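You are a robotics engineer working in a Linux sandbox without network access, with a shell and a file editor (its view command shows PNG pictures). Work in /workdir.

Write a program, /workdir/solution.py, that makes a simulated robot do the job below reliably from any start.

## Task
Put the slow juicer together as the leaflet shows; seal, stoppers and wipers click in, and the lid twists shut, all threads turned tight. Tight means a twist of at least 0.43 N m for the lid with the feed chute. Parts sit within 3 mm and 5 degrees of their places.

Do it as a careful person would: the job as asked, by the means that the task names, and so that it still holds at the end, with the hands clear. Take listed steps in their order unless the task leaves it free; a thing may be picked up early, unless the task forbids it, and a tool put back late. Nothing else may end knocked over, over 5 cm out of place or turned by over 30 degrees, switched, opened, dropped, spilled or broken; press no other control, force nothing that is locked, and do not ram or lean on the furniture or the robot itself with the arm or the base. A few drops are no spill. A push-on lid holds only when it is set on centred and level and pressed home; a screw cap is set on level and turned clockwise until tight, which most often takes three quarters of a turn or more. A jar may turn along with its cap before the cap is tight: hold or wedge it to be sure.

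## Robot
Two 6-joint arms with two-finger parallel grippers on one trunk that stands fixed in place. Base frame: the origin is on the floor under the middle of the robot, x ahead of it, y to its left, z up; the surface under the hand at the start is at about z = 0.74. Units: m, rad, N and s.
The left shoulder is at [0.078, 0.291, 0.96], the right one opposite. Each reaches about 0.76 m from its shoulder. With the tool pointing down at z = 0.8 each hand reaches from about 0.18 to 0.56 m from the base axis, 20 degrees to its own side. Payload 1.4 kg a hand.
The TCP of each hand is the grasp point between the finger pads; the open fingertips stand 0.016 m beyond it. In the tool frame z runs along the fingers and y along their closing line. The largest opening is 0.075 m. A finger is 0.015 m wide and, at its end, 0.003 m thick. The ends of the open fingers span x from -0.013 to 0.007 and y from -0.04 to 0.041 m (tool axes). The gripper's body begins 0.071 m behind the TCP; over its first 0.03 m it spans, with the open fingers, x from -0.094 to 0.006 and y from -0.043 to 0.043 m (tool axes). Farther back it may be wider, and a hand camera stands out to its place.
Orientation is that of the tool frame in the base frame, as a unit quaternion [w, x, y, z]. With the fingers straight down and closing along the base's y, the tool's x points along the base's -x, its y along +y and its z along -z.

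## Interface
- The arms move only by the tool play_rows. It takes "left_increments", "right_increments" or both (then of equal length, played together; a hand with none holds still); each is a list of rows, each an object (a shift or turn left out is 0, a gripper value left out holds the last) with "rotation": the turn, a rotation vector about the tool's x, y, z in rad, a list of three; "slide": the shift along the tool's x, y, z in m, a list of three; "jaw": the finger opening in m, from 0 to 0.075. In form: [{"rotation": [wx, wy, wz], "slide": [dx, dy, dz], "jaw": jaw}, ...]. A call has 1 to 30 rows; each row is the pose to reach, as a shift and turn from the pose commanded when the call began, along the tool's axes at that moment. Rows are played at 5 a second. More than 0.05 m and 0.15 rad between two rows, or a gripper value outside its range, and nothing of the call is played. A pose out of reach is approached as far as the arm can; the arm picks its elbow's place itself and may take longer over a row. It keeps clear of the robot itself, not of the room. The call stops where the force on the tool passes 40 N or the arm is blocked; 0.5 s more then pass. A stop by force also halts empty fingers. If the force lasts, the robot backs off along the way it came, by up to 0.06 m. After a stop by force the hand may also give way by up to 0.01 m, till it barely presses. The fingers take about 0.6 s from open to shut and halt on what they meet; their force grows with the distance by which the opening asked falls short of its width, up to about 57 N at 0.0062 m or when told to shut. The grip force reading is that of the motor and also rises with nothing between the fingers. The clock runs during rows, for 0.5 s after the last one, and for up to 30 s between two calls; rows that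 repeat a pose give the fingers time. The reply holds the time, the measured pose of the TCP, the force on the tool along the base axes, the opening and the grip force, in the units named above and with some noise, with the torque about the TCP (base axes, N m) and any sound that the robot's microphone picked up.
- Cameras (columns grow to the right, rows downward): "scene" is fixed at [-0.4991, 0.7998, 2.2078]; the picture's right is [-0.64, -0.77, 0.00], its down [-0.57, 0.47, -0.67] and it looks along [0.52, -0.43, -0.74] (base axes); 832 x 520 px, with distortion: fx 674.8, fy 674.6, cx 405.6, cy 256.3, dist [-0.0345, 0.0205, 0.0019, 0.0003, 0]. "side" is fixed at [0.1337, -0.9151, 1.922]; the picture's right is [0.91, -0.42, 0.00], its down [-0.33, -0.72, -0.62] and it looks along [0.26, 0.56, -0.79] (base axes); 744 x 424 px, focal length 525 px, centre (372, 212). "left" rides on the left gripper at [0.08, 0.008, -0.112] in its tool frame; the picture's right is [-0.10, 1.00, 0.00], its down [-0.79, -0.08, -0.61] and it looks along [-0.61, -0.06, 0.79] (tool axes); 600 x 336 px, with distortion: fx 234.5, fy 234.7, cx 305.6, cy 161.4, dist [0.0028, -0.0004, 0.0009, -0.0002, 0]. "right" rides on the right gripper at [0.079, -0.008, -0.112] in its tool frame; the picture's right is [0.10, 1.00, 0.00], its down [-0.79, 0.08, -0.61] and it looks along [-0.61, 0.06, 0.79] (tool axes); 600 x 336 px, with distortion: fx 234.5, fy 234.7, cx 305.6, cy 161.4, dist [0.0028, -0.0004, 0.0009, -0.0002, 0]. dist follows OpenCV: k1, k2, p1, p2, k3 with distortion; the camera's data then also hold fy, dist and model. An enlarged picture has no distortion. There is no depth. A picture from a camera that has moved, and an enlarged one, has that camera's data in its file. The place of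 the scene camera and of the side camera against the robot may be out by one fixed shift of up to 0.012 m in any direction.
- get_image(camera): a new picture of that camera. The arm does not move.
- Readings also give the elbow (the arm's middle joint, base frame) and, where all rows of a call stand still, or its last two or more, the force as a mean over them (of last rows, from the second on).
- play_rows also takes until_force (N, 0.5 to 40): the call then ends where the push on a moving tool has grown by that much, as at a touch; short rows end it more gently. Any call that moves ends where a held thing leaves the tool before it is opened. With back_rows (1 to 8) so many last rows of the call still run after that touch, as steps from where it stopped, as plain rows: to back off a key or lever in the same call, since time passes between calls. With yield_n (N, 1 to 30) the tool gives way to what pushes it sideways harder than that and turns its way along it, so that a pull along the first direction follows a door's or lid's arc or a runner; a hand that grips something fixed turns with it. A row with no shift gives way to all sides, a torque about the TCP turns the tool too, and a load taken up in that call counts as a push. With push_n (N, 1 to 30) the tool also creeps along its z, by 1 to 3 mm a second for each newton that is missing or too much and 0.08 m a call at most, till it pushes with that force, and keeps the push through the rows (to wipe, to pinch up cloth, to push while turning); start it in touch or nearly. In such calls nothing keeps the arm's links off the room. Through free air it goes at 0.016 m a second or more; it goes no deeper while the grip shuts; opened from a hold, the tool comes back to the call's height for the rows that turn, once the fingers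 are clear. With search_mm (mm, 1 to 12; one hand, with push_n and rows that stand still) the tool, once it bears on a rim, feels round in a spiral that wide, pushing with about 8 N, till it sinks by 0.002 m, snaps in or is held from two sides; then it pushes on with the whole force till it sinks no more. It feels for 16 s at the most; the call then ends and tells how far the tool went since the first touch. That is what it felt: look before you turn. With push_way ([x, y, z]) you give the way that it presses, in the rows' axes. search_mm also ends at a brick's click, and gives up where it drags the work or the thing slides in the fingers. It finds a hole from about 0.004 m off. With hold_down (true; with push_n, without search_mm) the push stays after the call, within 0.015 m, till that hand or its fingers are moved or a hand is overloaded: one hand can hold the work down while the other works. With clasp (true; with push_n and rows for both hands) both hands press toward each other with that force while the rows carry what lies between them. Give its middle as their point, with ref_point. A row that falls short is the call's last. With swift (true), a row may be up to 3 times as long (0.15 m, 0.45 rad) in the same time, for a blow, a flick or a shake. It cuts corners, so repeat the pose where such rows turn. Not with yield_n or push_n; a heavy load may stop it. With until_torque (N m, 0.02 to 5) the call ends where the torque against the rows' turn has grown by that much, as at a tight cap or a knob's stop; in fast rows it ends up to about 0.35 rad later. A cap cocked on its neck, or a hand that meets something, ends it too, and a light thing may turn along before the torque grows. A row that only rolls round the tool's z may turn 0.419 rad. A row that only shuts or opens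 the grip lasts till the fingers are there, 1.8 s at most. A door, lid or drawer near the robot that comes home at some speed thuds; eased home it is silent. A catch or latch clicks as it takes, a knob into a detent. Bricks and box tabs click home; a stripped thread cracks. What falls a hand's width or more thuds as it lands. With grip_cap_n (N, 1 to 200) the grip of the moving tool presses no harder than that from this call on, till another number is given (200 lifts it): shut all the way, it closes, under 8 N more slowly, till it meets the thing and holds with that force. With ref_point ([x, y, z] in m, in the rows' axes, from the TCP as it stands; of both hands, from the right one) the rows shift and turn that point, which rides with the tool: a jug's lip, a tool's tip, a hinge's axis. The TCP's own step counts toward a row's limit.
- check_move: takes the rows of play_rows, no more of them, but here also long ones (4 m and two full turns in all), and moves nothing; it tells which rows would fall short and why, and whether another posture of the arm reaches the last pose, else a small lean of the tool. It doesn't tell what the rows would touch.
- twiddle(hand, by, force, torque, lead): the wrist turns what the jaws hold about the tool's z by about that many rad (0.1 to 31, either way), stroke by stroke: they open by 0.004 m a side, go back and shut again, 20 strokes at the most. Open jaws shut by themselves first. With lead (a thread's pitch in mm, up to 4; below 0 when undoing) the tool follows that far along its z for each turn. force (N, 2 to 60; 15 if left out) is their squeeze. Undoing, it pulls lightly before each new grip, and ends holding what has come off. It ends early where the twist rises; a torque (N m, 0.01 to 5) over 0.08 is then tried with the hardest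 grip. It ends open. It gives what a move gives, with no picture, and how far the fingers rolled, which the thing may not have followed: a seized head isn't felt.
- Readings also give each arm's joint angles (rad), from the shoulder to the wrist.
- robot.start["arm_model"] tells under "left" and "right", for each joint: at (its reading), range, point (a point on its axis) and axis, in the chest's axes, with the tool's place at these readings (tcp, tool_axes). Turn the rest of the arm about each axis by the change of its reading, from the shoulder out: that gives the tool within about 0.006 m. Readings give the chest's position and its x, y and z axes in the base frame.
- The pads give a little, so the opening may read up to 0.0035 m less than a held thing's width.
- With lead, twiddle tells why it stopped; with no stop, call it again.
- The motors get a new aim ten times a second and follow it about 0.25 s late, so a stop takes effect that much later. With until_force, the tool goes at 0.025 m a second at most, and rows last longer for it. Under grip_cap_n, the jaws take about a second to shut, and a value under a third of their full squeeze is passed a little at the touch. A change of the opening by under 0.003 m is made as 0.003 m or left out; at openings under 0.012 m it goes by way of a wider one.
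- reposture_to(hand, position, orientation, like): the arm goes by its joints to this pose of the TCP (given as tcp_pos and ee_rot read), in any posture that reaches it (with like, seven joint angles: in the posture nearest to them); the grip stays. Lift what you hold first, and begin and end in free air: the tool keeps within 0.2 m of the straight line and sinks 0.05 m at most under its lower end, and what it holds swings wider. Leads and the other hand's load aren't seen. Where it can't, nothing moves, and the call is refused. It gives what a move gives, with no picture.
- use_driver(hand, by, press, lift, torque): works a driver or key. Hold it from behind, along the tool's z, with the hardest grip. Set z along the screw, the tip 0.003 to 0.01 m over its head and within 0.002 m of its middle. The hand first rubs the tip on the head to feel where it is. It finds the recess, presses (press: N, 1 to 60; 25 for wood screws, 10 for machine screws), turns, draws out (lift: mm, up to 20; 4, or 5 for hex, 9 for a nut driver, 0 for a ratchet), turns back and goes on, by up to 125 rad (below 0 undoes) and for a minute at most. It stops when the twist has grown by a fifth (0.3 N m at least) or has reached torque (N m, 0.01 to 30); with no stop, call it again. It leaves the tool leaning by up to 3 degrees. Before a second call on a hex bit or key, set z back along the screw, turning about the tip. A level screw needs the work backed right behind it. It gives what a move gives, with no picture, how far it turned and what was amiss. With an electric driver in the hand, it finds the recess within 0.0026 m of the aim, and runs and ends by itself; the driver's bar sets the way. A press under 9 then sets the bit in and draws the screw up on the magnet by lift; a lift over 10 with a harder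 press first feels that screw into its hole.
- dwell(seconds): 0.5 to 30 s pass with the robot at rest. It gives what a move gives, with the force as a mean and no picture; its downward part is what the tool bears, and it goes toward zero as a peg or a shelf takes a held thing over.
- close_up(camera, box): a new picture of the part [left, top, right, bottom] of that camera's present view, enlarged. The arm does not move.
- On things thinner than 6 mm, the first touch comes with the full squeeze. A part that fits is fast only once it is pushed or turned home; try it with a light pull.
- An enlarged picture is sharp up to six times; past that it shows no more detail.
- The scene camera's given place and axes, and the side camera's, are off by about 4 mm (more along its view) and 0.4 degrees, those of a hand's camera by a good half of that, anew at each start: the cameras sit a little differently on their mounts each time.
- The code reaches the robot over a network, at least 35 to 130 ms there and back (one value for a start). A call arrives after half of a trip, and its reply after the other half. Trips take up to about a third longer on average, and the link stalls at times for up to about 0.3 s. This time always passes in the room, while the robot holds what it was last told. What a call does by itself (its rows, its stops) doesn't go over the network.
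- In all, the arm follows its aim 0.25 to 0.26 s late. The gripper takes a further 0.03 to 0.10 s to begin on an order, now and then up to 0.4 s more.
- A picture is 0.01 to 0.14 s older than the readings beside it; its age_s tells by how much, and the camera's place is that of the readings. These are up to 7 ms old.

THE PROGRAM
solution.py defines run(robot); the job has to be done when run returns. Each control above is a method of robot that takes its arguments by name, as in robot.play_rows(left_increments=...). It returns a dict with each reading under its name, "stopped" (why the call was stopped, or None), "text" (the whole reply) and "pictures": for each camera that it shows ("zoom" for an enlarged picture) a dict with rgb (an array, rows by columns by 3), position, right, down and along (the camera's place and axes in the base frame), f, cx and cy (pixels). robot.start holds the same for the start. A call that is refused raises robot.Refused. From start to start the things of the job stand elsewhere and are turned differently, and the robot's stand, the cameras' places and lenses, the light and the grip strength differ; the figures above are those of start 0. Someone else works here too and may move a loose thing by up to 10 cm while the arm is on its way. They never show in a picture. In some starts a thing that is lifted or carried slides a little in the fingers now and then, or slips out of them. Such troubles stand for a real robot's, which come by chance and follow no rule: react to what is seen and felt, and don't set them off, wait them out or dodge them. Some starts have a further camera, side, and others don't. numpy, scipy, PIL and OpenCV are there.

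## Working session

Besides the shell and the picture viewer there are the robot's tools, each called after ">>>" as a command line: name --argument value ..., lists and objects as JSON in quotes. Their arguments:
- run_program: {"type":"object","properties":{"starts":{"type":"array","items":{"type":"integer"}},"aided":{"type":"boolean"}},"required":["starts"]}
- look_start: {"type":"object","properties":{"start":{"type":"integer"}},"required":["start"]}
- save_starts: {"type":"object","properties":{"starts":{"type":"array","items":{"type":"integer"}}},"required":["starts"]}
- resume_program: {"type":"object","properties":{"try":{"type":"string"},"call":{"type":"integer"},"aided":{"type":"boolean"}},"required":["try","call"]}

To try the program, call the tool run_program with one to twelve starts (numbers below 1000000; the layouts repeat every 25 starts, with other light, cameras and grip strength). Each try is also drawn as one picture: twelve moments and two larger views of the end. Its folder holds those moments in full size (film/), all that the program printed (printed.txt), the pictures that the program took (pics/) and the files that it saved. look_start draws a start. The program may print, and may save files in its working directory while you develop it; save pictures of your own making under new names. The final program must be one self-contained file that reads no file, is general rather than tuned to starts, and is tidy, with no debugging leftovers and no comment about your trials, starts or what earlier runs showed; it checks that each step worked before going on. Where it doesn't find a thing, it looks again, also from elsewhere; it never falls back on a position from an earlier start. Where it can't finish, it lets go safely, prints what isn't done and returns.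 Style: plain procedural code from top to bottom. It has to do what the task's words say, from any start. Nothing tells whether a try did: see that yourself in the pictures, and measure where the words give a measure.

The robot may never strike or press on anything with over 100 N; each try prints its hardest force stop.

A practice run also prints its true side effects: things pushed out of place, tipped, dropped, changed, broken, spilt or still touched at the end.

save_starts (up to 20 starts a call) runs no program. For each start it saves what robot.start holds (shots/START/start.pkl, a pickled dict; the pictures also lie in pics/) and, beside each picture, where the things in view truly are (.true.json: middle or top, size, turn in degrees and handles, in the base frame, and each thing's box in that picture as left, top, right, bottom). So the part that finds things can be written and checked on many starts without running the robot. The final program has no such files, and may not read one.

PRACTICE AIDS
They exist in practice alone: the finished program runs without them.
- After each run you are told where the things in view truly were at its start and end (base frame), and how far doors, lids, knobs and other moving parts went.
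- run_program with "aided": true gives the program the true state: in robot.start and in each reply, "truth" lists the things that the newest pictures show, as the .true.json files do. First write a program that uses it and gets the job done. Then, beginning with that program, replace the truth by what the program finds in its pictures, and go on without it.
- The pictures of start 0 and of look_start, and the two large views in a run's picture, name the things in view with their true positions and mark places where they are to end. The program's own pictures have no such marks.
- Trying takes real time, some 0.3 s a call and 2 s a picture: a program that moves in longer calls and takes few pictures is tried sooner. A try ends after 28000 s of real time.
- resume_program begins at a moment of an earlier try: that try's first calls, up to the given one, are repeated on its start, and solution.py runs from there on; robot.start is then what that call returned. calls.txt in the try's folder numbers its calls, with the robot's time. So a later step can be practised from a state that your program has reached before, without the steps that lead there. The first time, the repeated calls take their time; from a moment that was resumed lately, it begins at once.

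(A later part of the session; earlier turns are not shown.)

```bash
cd /workdir && cat src/60_hold* src/65_base*
```

```text
# ---------------------------------------------------------------- taking hold

SQUEEZE = {'seal': 6, 'juice stopper': 15, 'pulp stopper': 15}
WEIGHTS = {'drum': 2.5, 'lid': 1.5, 'cup': 1.0, 'beaker': 1.0, 'auger': 1.0}
OVER_ALL = 0.885   # fingers at this height are above all loose parts
EMPTY = 0.6 * MM
FOUND_AT = {}      # name -> where a part was first taken up


def eyes(hand):
    return [hand + ' camera']


def near(name, point, radius):
    points = apply(where(name), PARTS[name]['skin'])
    return points[norm(points - point) < radius]


def off_target(hand, goal, point=None):
    """How far a point that rides with the hand is from where it would be with the hand at goal."""
    point = where(hand)[:3, 3] if point is None else point
    return apply(goal @ inverse(where(hand)), point) - point


def backed_off(tool, height):
    return shifted(tool, height * way_out(tool))


def outside(tool, centre):
    """Where a hand waits that shares a part with the other one."""
    return shifted(backed_off(tool, 0.05), 0.3 * (tool[:3, 3] - centre) * [1, 1, 0])


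def reach_for(name, grips, opening):
    """Bring fingers round a part; grips give each hand's pose in the part's frame."""
    def goals(height):
        return {hand: backed_off(where(name) @ grip, height) for hand, grip in grips.items()}

    def inspect():
        views = [(shoot_at(hand + ' camera', name, near(name, m[:3, 3], 0.125)), name) for hand, m in goals(0).items()]
        allow_jolt(views, name, (5, 5, 0.5), (1.5, 1.5, 8))
        if missing(measure(views)[name]) or norm(middle(name) - before) > 0.015:
            raise Setback(f'the {name} is not where it was')

    def miss(height):
        return max(norm(off_target(hand, m)) for hand, m in goals(height).items())

    before = middle(name)
    beside = goals(0.05) if len(grips) == 1 else {hand: outside(m, where(name)[:3, 3]) for hand, m in goals(0).items()}
    for hand, m in beside.items():
        above = shifted(m, max(OVER_ALL - m[2, 3], 0) * Z)
        travel(hand, above if slack(angles_for(hand, above)) > 0.06 else m)
    set_jaws(dict.fromkeys(grips, opening))
    check_table(grips)
    for hand, m in beside.items():
        travel(hand, m)
    loosen(name, (1, 1, 0.3), (0.3, 0.3, 4 if 'wiper' in name else 1))
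    inspect()
    for _ in range(3):
        settle(goals(0.026))
        inspect()
        print('above',miss(0.026)/MM)  #DBG
        if miss(0.026) < 2 * MM:
            break
    for _ in range(3):
        settle(goals(0), 0.007)
        print('at',miss(0)/MM)  #DBG
        if miss(0) < 1.5 * MM:
            break


def withdraw(hands, height=0.045):
    follow({hand: straight(hand, backed_off(tool_at(hand, WANT[hand]), height), 0.009) for hand in hands}, tremble=0.7)


def slide_in(hand):
    """By how much a held part may have slid in the fingers."""
    return (4, 0.5, 4), (2, 10, 2), where(hand)


def pick(hand, name, grip, width):
    """Take a part up, and see how it sits in the fingers."""
    TRIED.append((name, hand, where(name) @ grip))
    FOUND_AT.setdefault(name, where(name))
    reach_for(name, {hand: grip}, width + 2 * SPARE)
    set_jaws({hand: 0.0}, grip_cap_n=SQUEEZE.get(name, 200))
    print('width', width / MM, OPENING[hand] / MM, LINE['reply'][hand + '_gripper_force'])  #DBG
    if not max(width - 6 * MM, EMPTY) < OPENING[hand] < width + 3 * MM:
        raise Setback(f'the fingers did not get hold of the {name}')
    attach(name, hand)
    loosen(name, (0.8, 2, 0.8), 2.5, where(hand))
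    LOAD[hand] = WEIGHTS.get(name, 0.3)
    loosen(hand, 0.3 * LOAD[hand], 0.1 * LOAD[hand])
    glide({hand: shifted(tool_at(hand, WANT[hand]), 0.045 * Z)}, 0.008, tremble=0.5)
    if missing(look([name], eyes(hand), jolt=slide_in(hand))) or OPENING[hand] < EMPTY:
        raise Setback(f'the {name} did not come up with the hand')


def let_go(hand, spare=3 * MM):
    """Open the fingers a little, and leave the part."""
    name = held_by(hand)
    attach(name, None)
    LOAD[hand] = 0.0
    follow({hand: [WANT[hand]] * 4}, jaws={hand: OPENING[hand] + 2 * spare})
    withdraw([hand])


def set_down(hand, name, m):
    """Put a part down at a free place, and see how it has come to rest."""
    travel(hand, shifted(m, 0.04 * Z) @ inverse(PLACE[name]))
    loosen(name, 0.5, 1)
    if missing(look([name], eyes(hand), jolt=slide_in(hand))):
        raise Setback(f'the {name} has slipped in the fingers')
    settle({hand: shifted(m, 4 * MM * Z) @ inverse(PLACE[name])})
    glide({hand: shifted(m, -1.5 * MM * Z) @ inverse(PLACE[name])}, 0.0015, tremble=0.5)
    let_go(hand, SPARE)
    assume(name, m, (3, 3, 1), (5, 5, 10))
    if missing(look([name], eyes(hand))):
        raise Setback(f'the {name} did not stay as it was put down')
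    go_home(hand)


def put_aside(hand, shunned=None):
    """Put the held part down at the free place that suits its grip best, away from a part that is to be shunned."""
    name, things = held_by(hand), obstacles()
    places = np.reshape(free_places(name, 100) + [FOUND_AT[name]] * (name == 'brush'), (-1, 4, 4))
    tools = places @ inverse(PLACE[name])
    costs = effort(hand, along(tools, Z, [0, 0.05])) + 3 * np.maximum(0.15 - SIDE[hand] * tools[:, 1, 3], 0)
    if shunned:
        costs += 30 * np.maximum(0.2 - norm(places[:, :3, 3] - middle(shunned)), 0)
    for k in np.argsort(costs):
        if costs[k] < np.inf and crowding(hand, tools[k], OPENING[hand] + 2 * SPARE, things) < 0.3:
            return set_down(hand, name, places[k])
    raise Setback(f'there is no room to put the {name} down')


def make_room(name):
    """Move the nearest loose part away from one that the hands cannot get at."""
    gaps = {each: norm(apply(where(each), PARTS[each]['skin']) - middle(name)).min()
            for each in SEATS if each in PLACE and each not in PARENT and each not in (name, 'brush')}
    for each in sorted(gaps, key=gaps.get):
        grips, m, things = GRIPS[each], where(each), obstacles([each])
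        costs = grip_costs(each, m, 0.045)
        for side, kind, k in zip(*np.unravel_index(np.argsort(costs, None)[:100], costs.shape)):
            hand, grip, width = HANDS[side], grips['tool'][kind, k], grips['width'][kind]
            if gaps[each] < 0.15 and costs[side, kind, k] + crowding(hand, m @ grip, width + 2 * SPARE, things) < 2:
                pick(hand, each, grip, width)
                return put_aside(hand, name)
    raise Setback(f'the hands cannot get at the {name}')


def review_grip(hand):
    """Find out whether a part is still in the fingers, and how it hangs there."""
    name = held_by(hand)
    if OPENING[hand] < EMPTY:
        LOAD[hand] = 0.0
        return attach(name, None)
    tool, m = where(hand), where(name)
    reach = norm(middle(name) - tool[:3, 3]) + PARTS[name]['radius']
    shots = list(filter(None, (shoot(camera, tool[None, :3, 3], reach) for camera in eyes(hand) + fixed_cameras())))
    offers = []
    for angle in (0, *range(-90, 91, 15)) * (not squashed(name)):
        prior = turned(m, angle * DEG * tool[:3, 1], tool[:3, 3]), (5, 1, 5), (3, 8, 3), tool
        assume(name, *prior)
        merit, result = appraise(name, shots)
        offers.append((merit - 0.0005 * abs(angle), result, prior))
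    if offers:
        print('review', np.array([o[0] for o in offers]))  #DBG
        _, result, prior = max(offers, key=first)
        assume(name, *prior)
        take_over(result)

# ---------------------------------------------------------------- step 1: the base

BASE_LIFT = 0.034


def base_course():
    """Poses of the base, clear of the parts, from where it stands to the front of the gap between the mats."""
    left, right = (apply(where(hand + ' mat'), [-0.15, -0.155 * SIDE[hand], 0]) for hand in HANDS)
    ideal = np.array([max(left[0], 0.32), (left[1] + right[1]) / 2 + 0.006, -np.pi / 2])
    step = np.array([0.01, 0.01, 10 * DEG])
    cells = np.moveaxis(np.mgrid[-2:36, -16:17, -27:28], 0, -1) * step
    edge = [(0.155, y) for y in np.arange(-0.4, 0.4, 0.01)]
    for part, m in obstacles(['base', *MATS]):
        points = apply(m, part['skin'])[:, :2]
        edge += list(thin_out(points[ConvexHull(points).vertices], 0.008))
    gaps = np.zeros(cells.shape[:3])
    for k in range(cells.shape[2]):
        local = (np.array(edge) - (ideal + cells[:, :, k])[..., None, :2]) @ turn((ideal + cells[0, 0, k])[2] * Z)[:2, :2]
        gaps[:, :, k] = norm(np.maximum(np.abs(local) - PARTS['base']['box'][1][:2], 0)).min(-1)
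    m = where('base')
    start = np.r_[m[:2, 3] - ideal[:2], wrap(heading(m[:3, 0]) - ideal[2])]
    toll = 1 + (0.02 / np.maximum(gaps, MM)) ** 2 + (np.maximum(cells[..., 0] + ideal[0] - 0.42, 0) / 0.07) ** 2
    on_mat = np.maximum(np.abs(cells[..., 1]) - (left[1] - right[1] - 0.354) / 2, 0)
    cost = np.abs(cells) @ [20, 10, 8] - 3 * cells[..., 2] + 30 * on_mat + 100 * np.maximum(0.025 - gaps, 0) + 100 * (gaps < 5 * MM)
    moves = np.array([move for move in itertools.product((-1, 0, 1), repeat=3) if any(move)])
    choice = np.full(cost.shape, -1)
    for _ in range(60):
        padded = np.pad(cost, 1, constant_values=np.inf)
        for k, (a, b, c) in enumerate(moves + 1):
            offer = padded[a:, b:, c:][tuple(map(slice, cost.shape))] + toll * norm(moves[k] * [0.01, 0.01, 0.02])
            choice[offer < cost] = k
            cost = np.minimum(cost, offer)
    cell = np.array(np.unravel_index(np.argmin(norm((cells - start) / step)), cost.shape))
    course = [start, start]
    while choice[tuple(cell)] >= 0:
        cell = cell + moves[choice[tuple(cell)]]
        course.append(cells[tuple(cell)])
    course = np.array(course + [cells[tuple(cell)]] * 2) + ideal
    return np.array([standing([x, y, TABLE], yaw) for x, y, yaw in (course[:-1] + course[1:]) / 2])


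def rim_holds(hand, tools, course):
    """Of some grips on the base's rim, those that a hand can take.

    With them come their costs up to each pose of the course, and the arm's readings and aims there.
    """
    poses = course @ tools[:, None]
    awkward = effort(hand, np.concatenate([along(poses, Z, [0, 0.045]), along(poses, way_out(poses), [0.055])], -3), 0.06)
    awkward[slack(angles_for(hand, np.array([outside(tool, course[0][:3, 3]) for tool in poses[:, 0]]))) < 0.05] = np.inf
    tilt = GRIPS['base']['tilt']
    costs = np.maximum.accumulate(awkward, 1) + (1.5 * tilt ** 2 + 3 * tilt ** 4 + 3 * tried_before('base', hand, poses[:, 0]))[:, None]
    for k in np.flatnonzero(costs[:, 0] < np.inf):
        room = clearance(along(poses[k, 0], way_out(poses[k, 0]), [0, 0.005, 0.014, 0.025]), 0.015, obstacles()) / MM
        costs[k] += np.maximum(4.5 - room[1:].min(), 0) ** 2 if room.min() > 0.5 else np.inf
    chosen = costs[:, 0] < np.inf
    low, q = (angles_for(hand, pose(None, height * Z) @ poses[chosen]) for height in (0, BASE_LIFT))
    aims = aim_for(hand, q, -16)
    possible = np.logical_and.accumulate((slack(aims) > 0.03) & (trunk_room(hand, np.array([low, aims])).min(0) > 3 * MM), 1)
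    return tools[chosen], np.where(possible, costs[chosen], np.inf), q, aims


def base_grips(course):
    """Grips on about opposite points of the rim that follow the course farthest, and how many of its poses that is."""
    index = np.arange(len(course))
    progress = 0.8 * index + 3 * np.minimum(index, 3) + 4 * (index >= len(course) - 2)
    left, right = ([rim_holds(hand, tools, course) for tools in GRIPS['base']['tool'].swapaxes(0, 1)] for hand in HANDS)
    offers = []
    for k, askew in itertools.product(range(len(left)), range(-2, 3)):
        tools, costs, readings, aims = zip(left[k], right[k - len(right) // 2 + askew])
        total = costs[0][:, None] + costs[1] + 3 * askew ** 2 - progress
        i, j, last = np.nonzero(np.minimum.accumulate(total[..., ::-1], 2)[..., ::-1] < min(map(first, offers), default=np.inf))
        gaps = np.zeros(total.shape)
        gaps[i, j, last] = np.minimum(apart(readings[0][i, last], readings[1][j, last]),
                                      apart(aims[0][i, last], aims[1][j, last]) + 0.012)
        gaps = np.minimum.accumulate(gaps, 2)
        total += np.where(gaps > 0.016, 60 * np.maximum(0.04 - gaps, 0), np.inf)
        if (total < np.inf).any():
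            i, j, last = np.unravel_index(np.argmin(total), total.shape)
            offers.append((total.min(), dict(left=tools[0][i], right=tools[1][j]), last + 1))
    if not offers:
        raise Setback('the two hands find no hold on the base')
    print('grips', np.array([angle_between(-Z, m[:3, 2]) for m in min(offers, key=first)[1].values()]) // DEG)  #DBG
    return min(offers, key=first)[1:]


def carry_base(course):
    """Lift the base a little with both hands, lead it along the course, and set it down."""
    grips = {hand: inverse(where('base')) @ where(hand) for hand in HANDS}

    def lead(poses, height, **options):
        ways = {hand: list(angles_for(hand, pose(None, height * Z) @ np.array(poses) @ grips[hand])) for hand in HANDS}
        if not follow(ways, **options):
            raise Setback('the hands were stopped with the base')

    def heights(m):
        return np.array([(where(hand) - m @ grips[hand])[2, 3] for hand in HANDS])

    def bear(m):
        for _ in range(6):
            lead([m], BASE_LIFT, calm=True)
            short = BASE_LIFT - heights(m)
            print('bear',short/MM,LOAD)  #DBG
            if np.abs(short).max() < 4 * MM:
                return
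            for hand, lack in zip(HANDS, short):
                LOAD[hand] = min(LOAD[hand] + 250 * lack, 22)

    def reached():
        m = between(*(where(hand) @ inverse(grips[hand]) for hand in HANDS), 0.5)
        return standing([*m[:2, 3], 0], heading(m[:3, 0]) - heading(start[:3, 0])) @ pose(start[:3, :3], start[2, 3] * Z)

    start = where('base')
    course = [shifted(m, (start[2, 3] - TABLE) * Z) for m in course]
    fine = [between(a, b, share) for a, b in zip([start] + course, course) for share in (0.5, 1)]
    LOAD.update(dict.fromkeys(HANDS, 12.5))
    try:
        lead([shifted(start, height * Z) for height in np.linspace(0, BASE_LIFT, 8)], 0, tremble=0.7)
        bear(start)
        for k in range(0, len(fine), 12):
            lead(fine[k:k + 12], BASE_LIFT, tremble=0.7)
            print('carry',heights(fine[k:k + 12][-1])/MM,[off_target(h,shifted(fine[k:k + 12][-1],BASE_LIFT*Z)@grips[h])/MM for h in HANDS],OPENING)  #DBG
            if min(OPENING.values()) < EMPTY:
                raise Setback('the base has slipped from a hand')
    finally:
        end = reached()
        lead([shifted(end, height * Z) for height in np.linspace(heights(end).min(), -0.008, 16)], 0, tremble=0.7)
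        for share in (0.5, 0):
            for hand in HANDS:
                LOAD[hand] *= share
            lead([end], 0)
        put('base', reached())
        loosen('base', (3, 3, 2), (1, 1, 2))


def place_base():
    """Bring the base, in one or more strokes, to where both hands can work on it."""
    set_jaws(dict.fromkeys(HANDS, 0.015))
    for _ in range(10):
        course = base_course()
        if len(course) < 6 and -8 * DEG < turn_of(course[0] @ inverse(course[-1]))[2] < 16 * DEG:
            return go_home(*HANDS)
        grips, count = base_grips(course)
        print('stroke',count,len(course),course[count-1][:2,3],heading(course[count-1][:3,0])/DEG)  #DBG
        TRIED.extend(('base', hand, where('base') @ grip) for hand, grip in grips.items())
        reach_for('base', grips, 0.015)
        set_jaws(dict.fromkeys(HANDS, 0.0), grip_cap_n=200)
        print('base width',OPENING)  #DBG
        if not all(EMPTY < OPENING[hand] < 8 * MM for hand in HANDS):
            raise Setback('the fingers did not get hold of the base')
        carry_base(course[:count])
        set_jaws(dict.fromkeys(HANDS, 0.015))
        withdraw(HANDS)
        if missing(look(['base'], fixed_cameras() + eyes('left') + eyes('right'), jolt=((10, 10, 1), (1, 1, 6)))):
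            raise Setback('the base is not where it was put')
    raise Setback('the base does not get to its place')
```

```bash
cd /workdir && cat src/70_seat* src/75_press* src/80_twist* src/90_run*
```

```text
# ---------------------------------------------------------------- setting a part in its place

RISE = {'seal': 1.5, 'juice stopper': 1.5, 'pulp stopper': 1.5, 'wiper 1': 1.5, 'wiper 2': 1.5, 'lid': 4}


def on_seat(name):
    return inverse(seat_of(name)) @ where(name)


def height_of(name):
    """How far the highest point of a part's foot is above its seat."""
    points = PARTS[name]['skin']
    return apply(on_seat(name), points[points[:, 2] < 0.5 * MM])[:, 2].max()


def over_seat(name, yaw, height, aside=0.0):
    """The pose of the hand that holds a part at some height above its seat."""
    return shifted(seat_of(name) @ standing(height * Z, yaw), aside) @ inverse(PLACE[name])


def watch(hand, name, tools):
    """Bring a hand's camera to where it sees a seat from another side than the working hand at these poses."""
    worker = other(hand)
    top, gate, _ = way_in(name)
    points = apply(seat_of(name), np.vstack([thin_out(PARTS[name]['skin'], 0.015) + height * Z for height in (gate, top)]))
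    ray = unit(apply(tools[0], PLACE[worker + ' camera'][:3, 3]) - points.mean(0))
    if not aim_camera(hand, points, ray, [angles_for(worker, tool) for tool in tools]):
        go_home(hand)


def look_in(name, cameras, jolt=None):
    """Measure a part together with what it goes on."""
    parent = SEATS[name][0]
    mouth = apply(seat_of(name), way_in(name)[1] * Z)
    points = np.vstack([apply(where(name), PARTS[name]['skin']), near(parent, mouth, 0.04), mouth])
    return look([name, parent], cameras, points, jolt)


def best_yaw(hand, name):
    """The turn in its seat to which the hand can best bring the held part; rather that of the leaflet."""
    top, _, low = way_in(name)
    yaws = np.arange(0, 360, FITS.get(name, 10))
    tools = np.array([over_seat(name, yaw * DEG, low) for yaw in yaws])
    ways = np.concatenate([along(tools, way_out(tools), [0, 0.05]), along(tools, Z, [top + 0.012 - low])], -3)
    costs = effort(hand, ways, 0.03) + 1.5 * (yaws % LOOKS.get(name, 10) > 0)
    for k in np.flatnonzero(costs < np.inf):
        costs[k] += crowding(hand, tools[k], OPENING[hand] + 4 * MM, obstacles(), -1.5 * MM)
    if costs.min() == np.inf:
        raise Setback(f'the {name} cannot be brought to its place in this grip')
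    return yaws[np.argmin(costs)] * DEG


def lower(hand, name, yaw, aside, heights, forces):
    """Lead the held part through some heights over its seat, shaking so that an edge can slip in. Gives its height."""
    way = angles_for(hand, np.array([over_seat(name, yaw, height, aside) for height in heights]))
    if not follow({hand: list(way)}, tremble=0.7, down=forces):
        raise Setback(f'the {name} met something')
    print('  peck', forces[-1], (aside / MM)[:2], 'h', round(height_of(name) / MM, 1), 'off', on_seat(name)[:2, 3] / MM, 'rot', turn_of(on_seat(name) @ standing(None, -yaw)) / DEG)  #DBG
    return height_of(name)


def sink(hand, name, yaw, aside):
    """Follow a part that has entered its way in, never pushing far ahead of it. Gives the height that it reaches."""
    _, gate, low = way_in(name)
    height, stalls = height_of(name), 0
    while height >= low + 1.5 * MM and stalls < 2:
        before, end = height, max(height - np.clip(gate - height, 3 * MM, 14 * MM), low)
        heights = [*np.linspace(before, end, int((before - end) / (4 * MM)) + 2), end, end]
        height = lower(hand, name, yaw, aside, heights, [1.5 + 2 * stalls])
        stalls = stalls + 1 if height > before - MM else 0
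    return height


def insert(hand, name):
    """Bring the held part into its seat, so far that it can be let go."""
    def measure_grip(cameras):
        if missing(look_in(name, cameras, slide_in(hand))) or OPENING[hand] < EMPTY:
            raise Setback(f'the {name} has slipped in the fingers')

    top, gate, low = way_in(name)
    yaw, cameras = best_yaw(hand, name), eyes(hand) + eyes(other(hand))
    travel(hand, over_seat(name, yaw, top + 0.012))
    watch(other(hand), name, [over_seat(name, yaw, height) for height in (gate, low, top + 0.03)])
    check_table([other(hand)], ['base'])
    loosen(name, 0.5, 1)
    measure_grip(cameras + fixed_cameras())
    drift, ledge = np.zeros(3), gate
    for k in range(30):
        if k % 4 == 0:
            if k:
                loosen(SEATS[name][0], (0.4, 0.4, 0), (0, 0, 2 if 'wiper' in name else 0.2))
            for _ in range(2):
                settle({hand: over_seat(name, yaw, ledge + 3 * MM)})
                loosen(name, 0.15, 0.3)
                measure_grip(cameras)
                print('  gate h', round(height_of(name) / MM, 1), 'off', on_seat(name)[:2, 3] / MM, 'rot', turn_of(on_seat(name) @ standing(None, -yaw)) / DEG, 'sd', unsure(name, SEATS[name][0]) / MM)  #DBG
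                if norm(on_seat(name)[:2, 3]) < 1.2 * MM:
                    break
        spot = 0.35 * MM * np.sqrt(max(k - 1, 0)) * flat(2.4 * k)
        aside = spot - drift
        heights = ledge + np.array([3, 3, 3, 1, -1, -1, -1, -1, -1, -1]) * MM
        height = lower(hand, name, yaw, aside, heights, [0] * 5 + [0.7, 1.4, 2])
        drift = drift + 0.5 * ((where(name) - seat_of(name))[:3, 3] - spot) * [1, 1, 0]
        if height < ledge - 1.5 * MM:
            height = sink(hand, name, yaw, aside)
        if height < low + 1.5 * MM:
            return
        if height < ledge - 5 * MM:
            ledge = height
    raise Setback(f'the {name} does not go in')


def seated(name, rise):
    """Whether a part is taken to be in its seat, or by no more than rise above it."""
    m, slim = on_seat(name), 1.4 if 'wiper' in name else 1
    return norm(m[:2, 3]) < 3.5 * MM * slim and -8 * MM < m[2, 3] < 3 * MM + rise and m[2, 2] > np.cos(4.5 * DEG * slim)


def take_as_seated(name, height=0.0, give=0.4):
    """Take a part to stand upright in its seat, or some height above it, give or take some mm."""
    yaw = heading(on_seat(name)[:3, 0])
    yaw -= wrap(yaw, np.pi) * ('wiper' in name)
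    assume(name, seat_of(name) @ standing(height * Z, yaw), (0.5, 0.5, give), (0.5, 0.5, 1.5))


def check_seat(name, rise):
    """See that a part sits in its place, in doubt also from elsewhere. If it doesn't, it counts as loose again."""
    points, m = apply(seat_of(name), thin_out(PARTS[name]['skin'], 0.015)), PLACE[name]
    for hand in (None, *HANDS):
        if hand:
            aim_camera(hand, points, unit(where(hand + ' camera')[:3, 3] - points.mean(0)), skip=[name])
        PLACE[name] = m
        take_as_seated(name, np.clip(on_seat(name)[2, 3], 0, rise), 2)
        loosen(name, (0.7, 0.7, 0), 1.2 * ('wiper' not in name))
        support = look_in(name, eyes('left') + eyes('right') + fixed_cameras() * bool(hand), (4, 6))
        print('SET', name, on_seat(name)[:3, 3] / MM, round(angle_between(Z, on_seat(name)[:3, 2]) / DEG, 1), support, seated(name, rise))  #DBG
        if not missing(support) and seated(name, rise):
            return take_as_seated(name, np.clip(on_seat(name)[2, 3], 0, 2 * rise), 0.4 + 0.3 * (rise > 0))
    attach(name, None)
    raise Setback(f'the {name} does not sit in its place')


def fetch(name):
    """Get a part into a hand that can bring it to its seat, if need be by way of other places."""
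    for _ in range(4):
        move = next_move(name)
        if not move:
            make_room(name)
            continue
        print('PART', name, move['hand'], 'seat', move['seat'], 'tilts', np.array([angle_between(-Z, (m @ move['grip'])[:3, 2]) // DEG for m in (where(name), move['goal'])]), move['goal'][:3, 3], move['goal'][:3, 2])  #DBG
        pick(move['hand'], name, move['grip'], move['width'])
        if move['seat']:
            return
        set_down(move['hand'], name, move['goal'])
    raise Setback(f'no grip brings the {name} to its place')


def set_in(name):
    """Set a part in its place; what has to be pressed or twisted home stays a little above it."""
    rise = RISE.get(name, 0) * MM
    if name not in PARENT:
        fetch(name)
    hand = PARENT[name]
    if hand in HANDS:
        insert(hand, name)
        let_go(hand)
        attach(name, SEATS[name][0])
    check_seat(name, rise)
    go_home(*sorted(HANDS, key=lambda each: each != hand))

# ---------------------------------------------------------------- clicking parts home

HARDEST = 32


def touches_on(name, hand):
    """The best ways for a hand to press on a part: their costs, poses in the part's frame, and hardest aims."""
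    touches = TOUCHES[name]
    tools = shifted(where(name), -on_seat(name)[2, 3] * Z) @ touches['tool']
    q = angles_for(hand, tools)
    aims = aim_for(hand, q, HARDEST)
    costs = effort(hand, along(tools, Z, [-0.005, 0.04])) + 4 * (touches['tilt'][:, None] - 5 * DEG) ** 2 + 0.1 * q[..., 5] ** 2
    costs[~touches['valid'] | (slack(aims) < 0.03) | (trunk_room(hand, aims) < 0)] = np.inf
    best = np.unravel_index(np.argsort(costs, None)[:60], costs.shape)
    room = clearance(tools[best], touches['width'][0], obstacles([name]))
    return costs[best] + np.maximum(1.5 - room / MM, 0) ** 2, touches['tool'][best], aims[best]


def plan_press(names):
    """For each hand that is to press: its part, and its pose in that part's frame."""
    names = sorted(names, key=lambda name: -middle(name)[1])
    costs, tools, aims = zip(touches_on(names[0], 'left'), touches_on(names[-1], 'right'))
    if len(names) == 2:
        total = costs[0][:, None] + costs[1] + 200 * np.maximum(0.02 - apart(aims[0][:, None], aims[1]), 0)
        chosen = enumerate(np.unravel_index(np.argmin(total), total.shape))
    else:
        total = np.array(costs)
        chosen = [np.unravel_index(np.argmin(total), total.shape)]
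    if total.min() > 12:
        raise Setback(f'no hand can press on the {names[0]}')
    return {HANDS[side]: (names[-side], tools[side][k]) for side, k in chosen}


def snaps():
    return ' '.join(HEARD).count('snap')


def press(jobs, tremble):
    """Press on parts, harder and harder, till they click; jobs give each hand's part and its pose in that part's frame."""
    def goals(height):
        return {hand: shifted(where(name) @ touch, height * Z) for hand, (name, touch) in jobs.items()}

    def push(hands, low, high):
        forces = np.r_[np.linspace(low, high, int(abs(high - low) / 2.5) + 2), high, high]
        if not follow({hand: [spots[hand]] * len(forces) for hand in hands}, down=forces, tremble=tremble):
            raise Setback('the press was stopped')
        print('  push', high, {h: (off_target(h, goals(0)[h]) / MM, LINE['reply'][h + '_ft_force']) for h in hands})  #DBG

    set_jaws({hand: TOUCHES[name]['width'][0] for hand, (name, _) in jobs.items()}, grip_cap_n=200)
    for hand, goal in goals(0.03).items():
        travel(hand, goal)
    for _ in range(4):
        settle(goals(5 * MM))
        for hand, (name, _) in jobs.items():
            look_in(name, eyes(hand) + eyes(other(hand)) * (len(jobs) == 1))
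        if max(norm(off_target(hand, m)[:2]) for hand, m in goals(0).items()) < 1.8 * MM:
            break
    glide(goals(0), 0.002, tremble=0.7)
    spots, force = {hand: WANT[hand] for hand in jobs}, 4
    push(jobs, 0, force)
    while snaps() < len(jobs) and force < HARDEST:
        for hand in jobs:
            push([hand], force, force + 4)
        force += 4
    push(jobs, force, 3)
    withdraw(list(jobs), 0.03)


def click_in(names):
    """Press one part home, or two that balance each other."""
    for tremble in (0, 0.5):
        jobs = plan_press(names)
        print('CLICK', {h: (n, (where(n) @ t)[:3, 2]) for h, (n, t) in jobs.items()})  #DBG
        if len(jobs) == 1:
            (hand, (name, touch)), = jobs.items()
            watch(other(hand), name, [shifted(where(name) @ touch, height * Z) for height in (0, 0.04, -0.06)])
        press(jobs, tremble)
        for name in names:
            check_seat(name, MM)
        go_home(*sorted(HANDS, key=lambda hand: hand not in jobs))
        if snaps() >= len(names):
            break
    if snaps() < len(names) and max(on_seat(name)[2, 3] for name in names) > 0.8 * MM:
        raise Setback(f'the {names[0]} does not click in')
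    for name in names:
        take_as_seated(name)

# ---------------------------------------------------------------- twisting the lid shut

TWIST = 0.8
STEP = 5 * DEG


def best_stroke():
    """The grip on the lid's chute that can turn it farthest: the hand, its pose in the lid's frame, and the angle."""
    grips, things, m = GRIPS['lid'], obstacles(['lid']), where('lid')
    costs = grip_costs('lid', m, 0.01)
    runs = np.stack([np.roll(costs, k, -1) for k in range(13)], -1)
    scores = np.maximum.accumulate(runs, -1) - 0.2 * np.arange(13)
    for hand, kind, k, count in zip(*np.unravel_index(np.argsort(scores, None)[:200], scores.shape)):
        tools = m @ grips['tool'][kind, k - np.arange(count + 1)]
        if (count > 1 and np.abs(np.diff(angles_for(HANDS[hand], tools), axis=0)).max() < 0.5
                and clearance(tools, WIDEST, things).min() > 5 * MM):
            return HANDS[hand], grips['tool'][kind, k], count * 10 * DEG
    raise Setback('no hand can turn the lid')


def stroke(hand, span):
    """Turn the held lid clockwise by span, in steps too small to strain it. Tells whether it has become tight."""
    start, axis = where(hand), where('lid')[:3, 3]

    def lead(ahead, twist):
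        """Aim ahead of where the lid stands; gives how far it followed."""
        before = -turn_of(where(hand) @ inverse(start))[2]
        goal = shifted(turned(start, -(before + ahead) * Z, axis), (where(hand) - start)[2, 3] * Z)
        if not follow({hand: [angles_for(hand, goal)] * 2}, tremble=0.7, down=[4], twist=twist):
            raise Setback('the hand was stopped at the lid')
        w = np.linalg.solve(jacobian(hand, ANGLES[hand]).T, STIFFNESS * (AIM[hand] - TRIM[hand] - ANGLES[hand]))  #DBG
        print('  turn', round(-turn_of(where(hand) @ inverse(start))[2] / DEG, 1), 'z', round((where(hand) - start)[2, 3] / MM, 1), 'w', w[[0, 1, 2, 5]], 'M', LINE['reply'][hand + '_moment'][2], twist)  #DBG
        return -turn_of(where(hand) @ inverse(start))[2] - before

    done, stalls = lead(0, 0), 0
    while done < span - STEP and stalls < 4:
        gain = lead(0, TWIST) if stalls else lead(STEP, 0)
        done += gain
        stalls = stalls + 1 if gain < (0.6 if stalls else 1.5) * DEG else int(stalls > 0 and gain < 2 * DEG)
    lead(0, 0)
    return stalls == 4


def twist_lid():
    hand, grip, span = best_stroke()
    print('STROKE', hand, span / DEG, (where('lid') @ grip)[:3, 2])  #DBG
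    reach_for('lid', {hand: grip}, 0.065)
    for _ in range(12):
        set_jaws({hand: 0.0}, grip_cap_n=200)
        print('width', OPENING[hand] / MM)  #DBG
        tight = stroke(hand, span)
        set_jaws({hand: WIDEST})
        loosen('lid', (0.3, 0.3, 1), 0.5)
        look_in('lid', eyes(hand) + fixed_cameras())
        print('LID', tight, on_seat('lid')[:3, 3] / MM, turn_of(on_seat('lid')) / DEG)  #DBG
        if tight:
            break
        turned_by = -turn_of(where(hand) @ inverse(where('lid') @ grip))[2]
        follow({hand: [angles_for(hand, turned(where('lid') @ grip, -angle * Z, where('lid')[:3, 3]))
                       for angle in np.linspace(turned_by, 0, int(turned_by / 0.07) + 2)]}, tremble=0.5)
        settle({hand: where('lid') @ grip})
    withdraw([hand], 0.05)
    go_home(hand)
    if not tight:
        raise Setback('the lid does not become tight')

# ---------------------------------------------------------------- the job

STEPS = [('base',), ('brush',), ('cup',), ('beaker',), ('sieve',), ('drum',), ('seal',), ('juice stopper', 'pulp stopper'),
         ('frame',), ('wiper 1',), ('wiper 2',), ('strainer',), ('auger',), ('lid',), ('funnel',), ('pusher',)]
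ATTEMPTS = 7


def get_clear():
    """Draw the hands up and away from whatever they are at; a held part comes along."""
    for hand in HANDS:
        WANT[hand], name = ANGLES[hand], held_by(hand)
        if name:
            review_grip(hand)
        if not held_by(hand):
            LOAD[hand] = 0.0
            follow({hand: [WANT[hand]] * 3}, jaws={hand: OPENING[hand] + 6 * MM})
    for hand in HANDS:
        name, things = held_by(hand), obstacles()
        for _ in range(5):
            tool = tool_at(hand, WANT[hand])
            above = shifted(tool, 0.025 * Z) if name else backed_off(tool, 0.025)
            if clearance([tool], OPENING[hand], things, name) > 0.012 or slack(angles_for(hand, above)) < 0.03:
                break
            follow({hand: straight(hand, above, 0.009)}, tremble=0.7)


def do_step(names):
    if names == ('base',):
        return place_base()
    for name in names:
        set_in(name)
    if names[0] in TOUCHES:
        click_in(names)
    if names == ('lid',):
        twist_lid()


def put_all_aside():
    for hand in filter(held_by, HANDS):
        put_aside(hand)


def carry_out(names):
    """Do a step; after a setback, look the table over and try again. Tells whether it is done."""
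    for notes in (HEARD, TRIED, DOUBTED):
        notes.clear()
    for attempt in range(ATTEMPTS):
        try:
            if attempt:
                get_clear()
            if attempt or not MERIT:
                survey()
            if attempt % 2 == 0:
                put_all_aside()
            do_step(names)
            return True
        except Setback as setback:
            print(f'Setback: {setback}.')
    return False


def give_up(steps):
    """Let go safely, and tell what is not done."""
    for action in (get_clear, put_all_aside, lambda: go_home(*HANDS)):
        try:
            action()
        except Setback as setback:
            print(f'Setback: {setback}.')
    print('Not done:', ', '.join(name for names in steps for name in names))


def run(robot):
    begin(robot)
    for hand in HANDS:
        see_fingers(hand)
    for number, names in enumerate(STEPS):
        if not carry_out(names):
            return give_up(STEPS[number:])
    print('The juicer is put together.')
```

```bash
cd /workdir && cat dev/ed.py && cat /tmp/t4.py && cat dev/m11.py && cat mk.sh tf.sh
```

```text
def sub(f,a,b,n=1):
    f='/workdir/'+(f if '/' in f else [x for x in __import__('glob').glob('src/'+f+'*',root_dir='/workdir')][0])
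    s=open(f).read(); assert s.count(a)>=1,(f,a); s=s.replace(a,b) if n==0 else s.replace(a,b,n); open(f,'w').write(s)
def cut(f,a,b,new):
    f='/workdir/'+(f if '/' in f else [x for x in __import__('glob').glob('src/'+f+'*',root_dir='/workdir')][0])
    s=open(f).read(); i=s.index(a); j=s.index(b,i) if b else len(s); open(f,'w').write(s[:i]+new+s[j:])
exec(open('/workdir/dev/off.py').read())
import builtins
from tools_truth import truth as _truth
_h=open('/workdir/dev/harness.py').read(); exec(_h[_h.index('def dev_mats'):_h.index('def tool_pose')]); MOCK=True
def gaps(course):
    out=[]
    for m in course:
        g={n:norm(np.maximum(np.abs(apply(inverse(m)@where(n),PARTS[n]['skin'])[:,:2])-PARTS['base']['box'][1][:2],0)).min() for n in SEATS if n in PLACE}
        n=min(g,key=g.get); out.append((g[n],n))
    return out
def show(tag):
    c=base_course(); g=gaps(c); k=int(np.argmin([x[0] for x in g]))
    print(tag,len(c),'start gap',round(g[0][0]/MM),'min',round(g[k][0]/MM),g[k][1],'at',k,'end',round(g[-1][0]/MM),c[-1][:2,3],round(heading(c[-1][:3,0])/DEG))
for START in range(20):
    PLACE.clear(); PARENT.clear(); truth_init(); show(START)
for f in sorted(glob.glob('/workdir/ck/10*_044.pkl')):
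    if pickle.load(open(f,'rb'))['tag']=='survey': load(f); show(f[-16:])
STATE+=['MERIT']
_survey=survey
def survey():
    _survey()
    if not N.get('surveyed'): N['surveyed']=1; checkpoint('survey')
_Setback_init=Setback.__init__
def _init(s,*a): _Setback_init(s,*a); N['sb']=N.get('sb',0)+1; dump('fail',f"fail{N['sb']}.pkl"); builtins.print(f"[{N['call']}] setback:",*a)
Setback.__init__=_init
DROPS={101:['brush','wiper 2'],102:['cup','pusher'],104:['wiper 1','funnel'],109:['brush','seal'],110:['sieve','auger'],112:['pulp stopper','wiper 2'],113:['beaker','strainer'],115:['frame','lid'],116:['cup','juice stopper'],119:['drum','brush']}.get(START,[])
_insert=insert
def insert(hand,name):
    if name in DROPS:
        DROPS.remove(name); way=route(hand,angles_for(hand,over_seat(name,best_yaw(hand,name),way_in(name)[0]+0.012)))
        if way:
            k=int(len(way)*np.random.default_rng(START+len(name)).uniform(0.1,0.5)); follow({hand:way[:k+1]}); print('DROP',name,middle(name))
            set_jaws({hand:OPENING[hand]+0.012}); call('dwell',seconds=0.7); set_jaws({hand:0.0}); raise Setback('let fall on purpose: '+name)
    _insert(hand,name)
@guard
def run(robot):
    tag='survey'
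    if robot.start['t']>0: tag=restore(robot); DROPS.clear()
    else:
        begin(robot)
        for h in HANDS: see_fingers(h)
    for names in STEPS[[s[0] for s in STEPS].index(tag)+1 if tag!='survey' else 0:]:
        if not carry_out(names):
            give_up([names]); builtins.print('GAVE UP',names)
            if names[0] in('base','drum','beaker','frame','lid','funnel'): return
            for n in names:
                if n not in PARENT: ORDER.remove(n)
        checkpoint(names[0])
    builtins.print('DONE',N['t'])
ORDER=ORDER_OF_SEARCH=list(ORDER_OF_SEARCH); check_table.__defaults__=(['base']+ORDER,)
_ct=check_table
def check_table(hands,names=None): _ct(hands,[n for n in names or ['base']+ORDER if n in PLACE])
MATS_=MATS
class _T(list):
    def __radd__(s,o): return tuple(o)+tuple(s)
ORDER=ORDER_OF_SEARCH=_T(ORDER)
#!/bin/sh
# mk.sh seeds... : mock in two processes (layout = seed%25; seed>=25: random offsets and jitter)
cd /workdir; cat src/*.py dev/harness.py dev/m8.py > /tmp/mock_solution.py; echo "$@" | tr ' ' '\n' | xargs -P2 -n4 python3 dev/mock.py > /tmp/m1.txt 2>&1
grep -v "sim.*limit 0" /tmp/m1.txt | cut -c1-150 | uniq -c | head -${LINES_:-40}; echo "runs $(grep -c ' sim ' /tmp/m1.txt), mean sim $(awk '/ sim /{s+=$3;n++}END{print s/n}' /tmp/m1.txt), cpu $(awk '/ sim /{s+=$7;n++}END{print s/n}' /tmp/m1.txt)"
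#!/bin/sh
cd /workdir; a=""; b=""; i=0; for s in "$@"; do if [ $((i%2)) = 0 ]; then a="$a $s"; else b="$b $s"; fi; i=$((i+1)); done
python3 dev/t_find.py $a > /tmp/m1.txt 2>&1 & python3 dev/t_find.py $b > /tmp/m2.txt 2>&1; wait; cat /tmp/m1.txt /tmp/m2.txt | tail -${N:-30} | cut -c1-400
```

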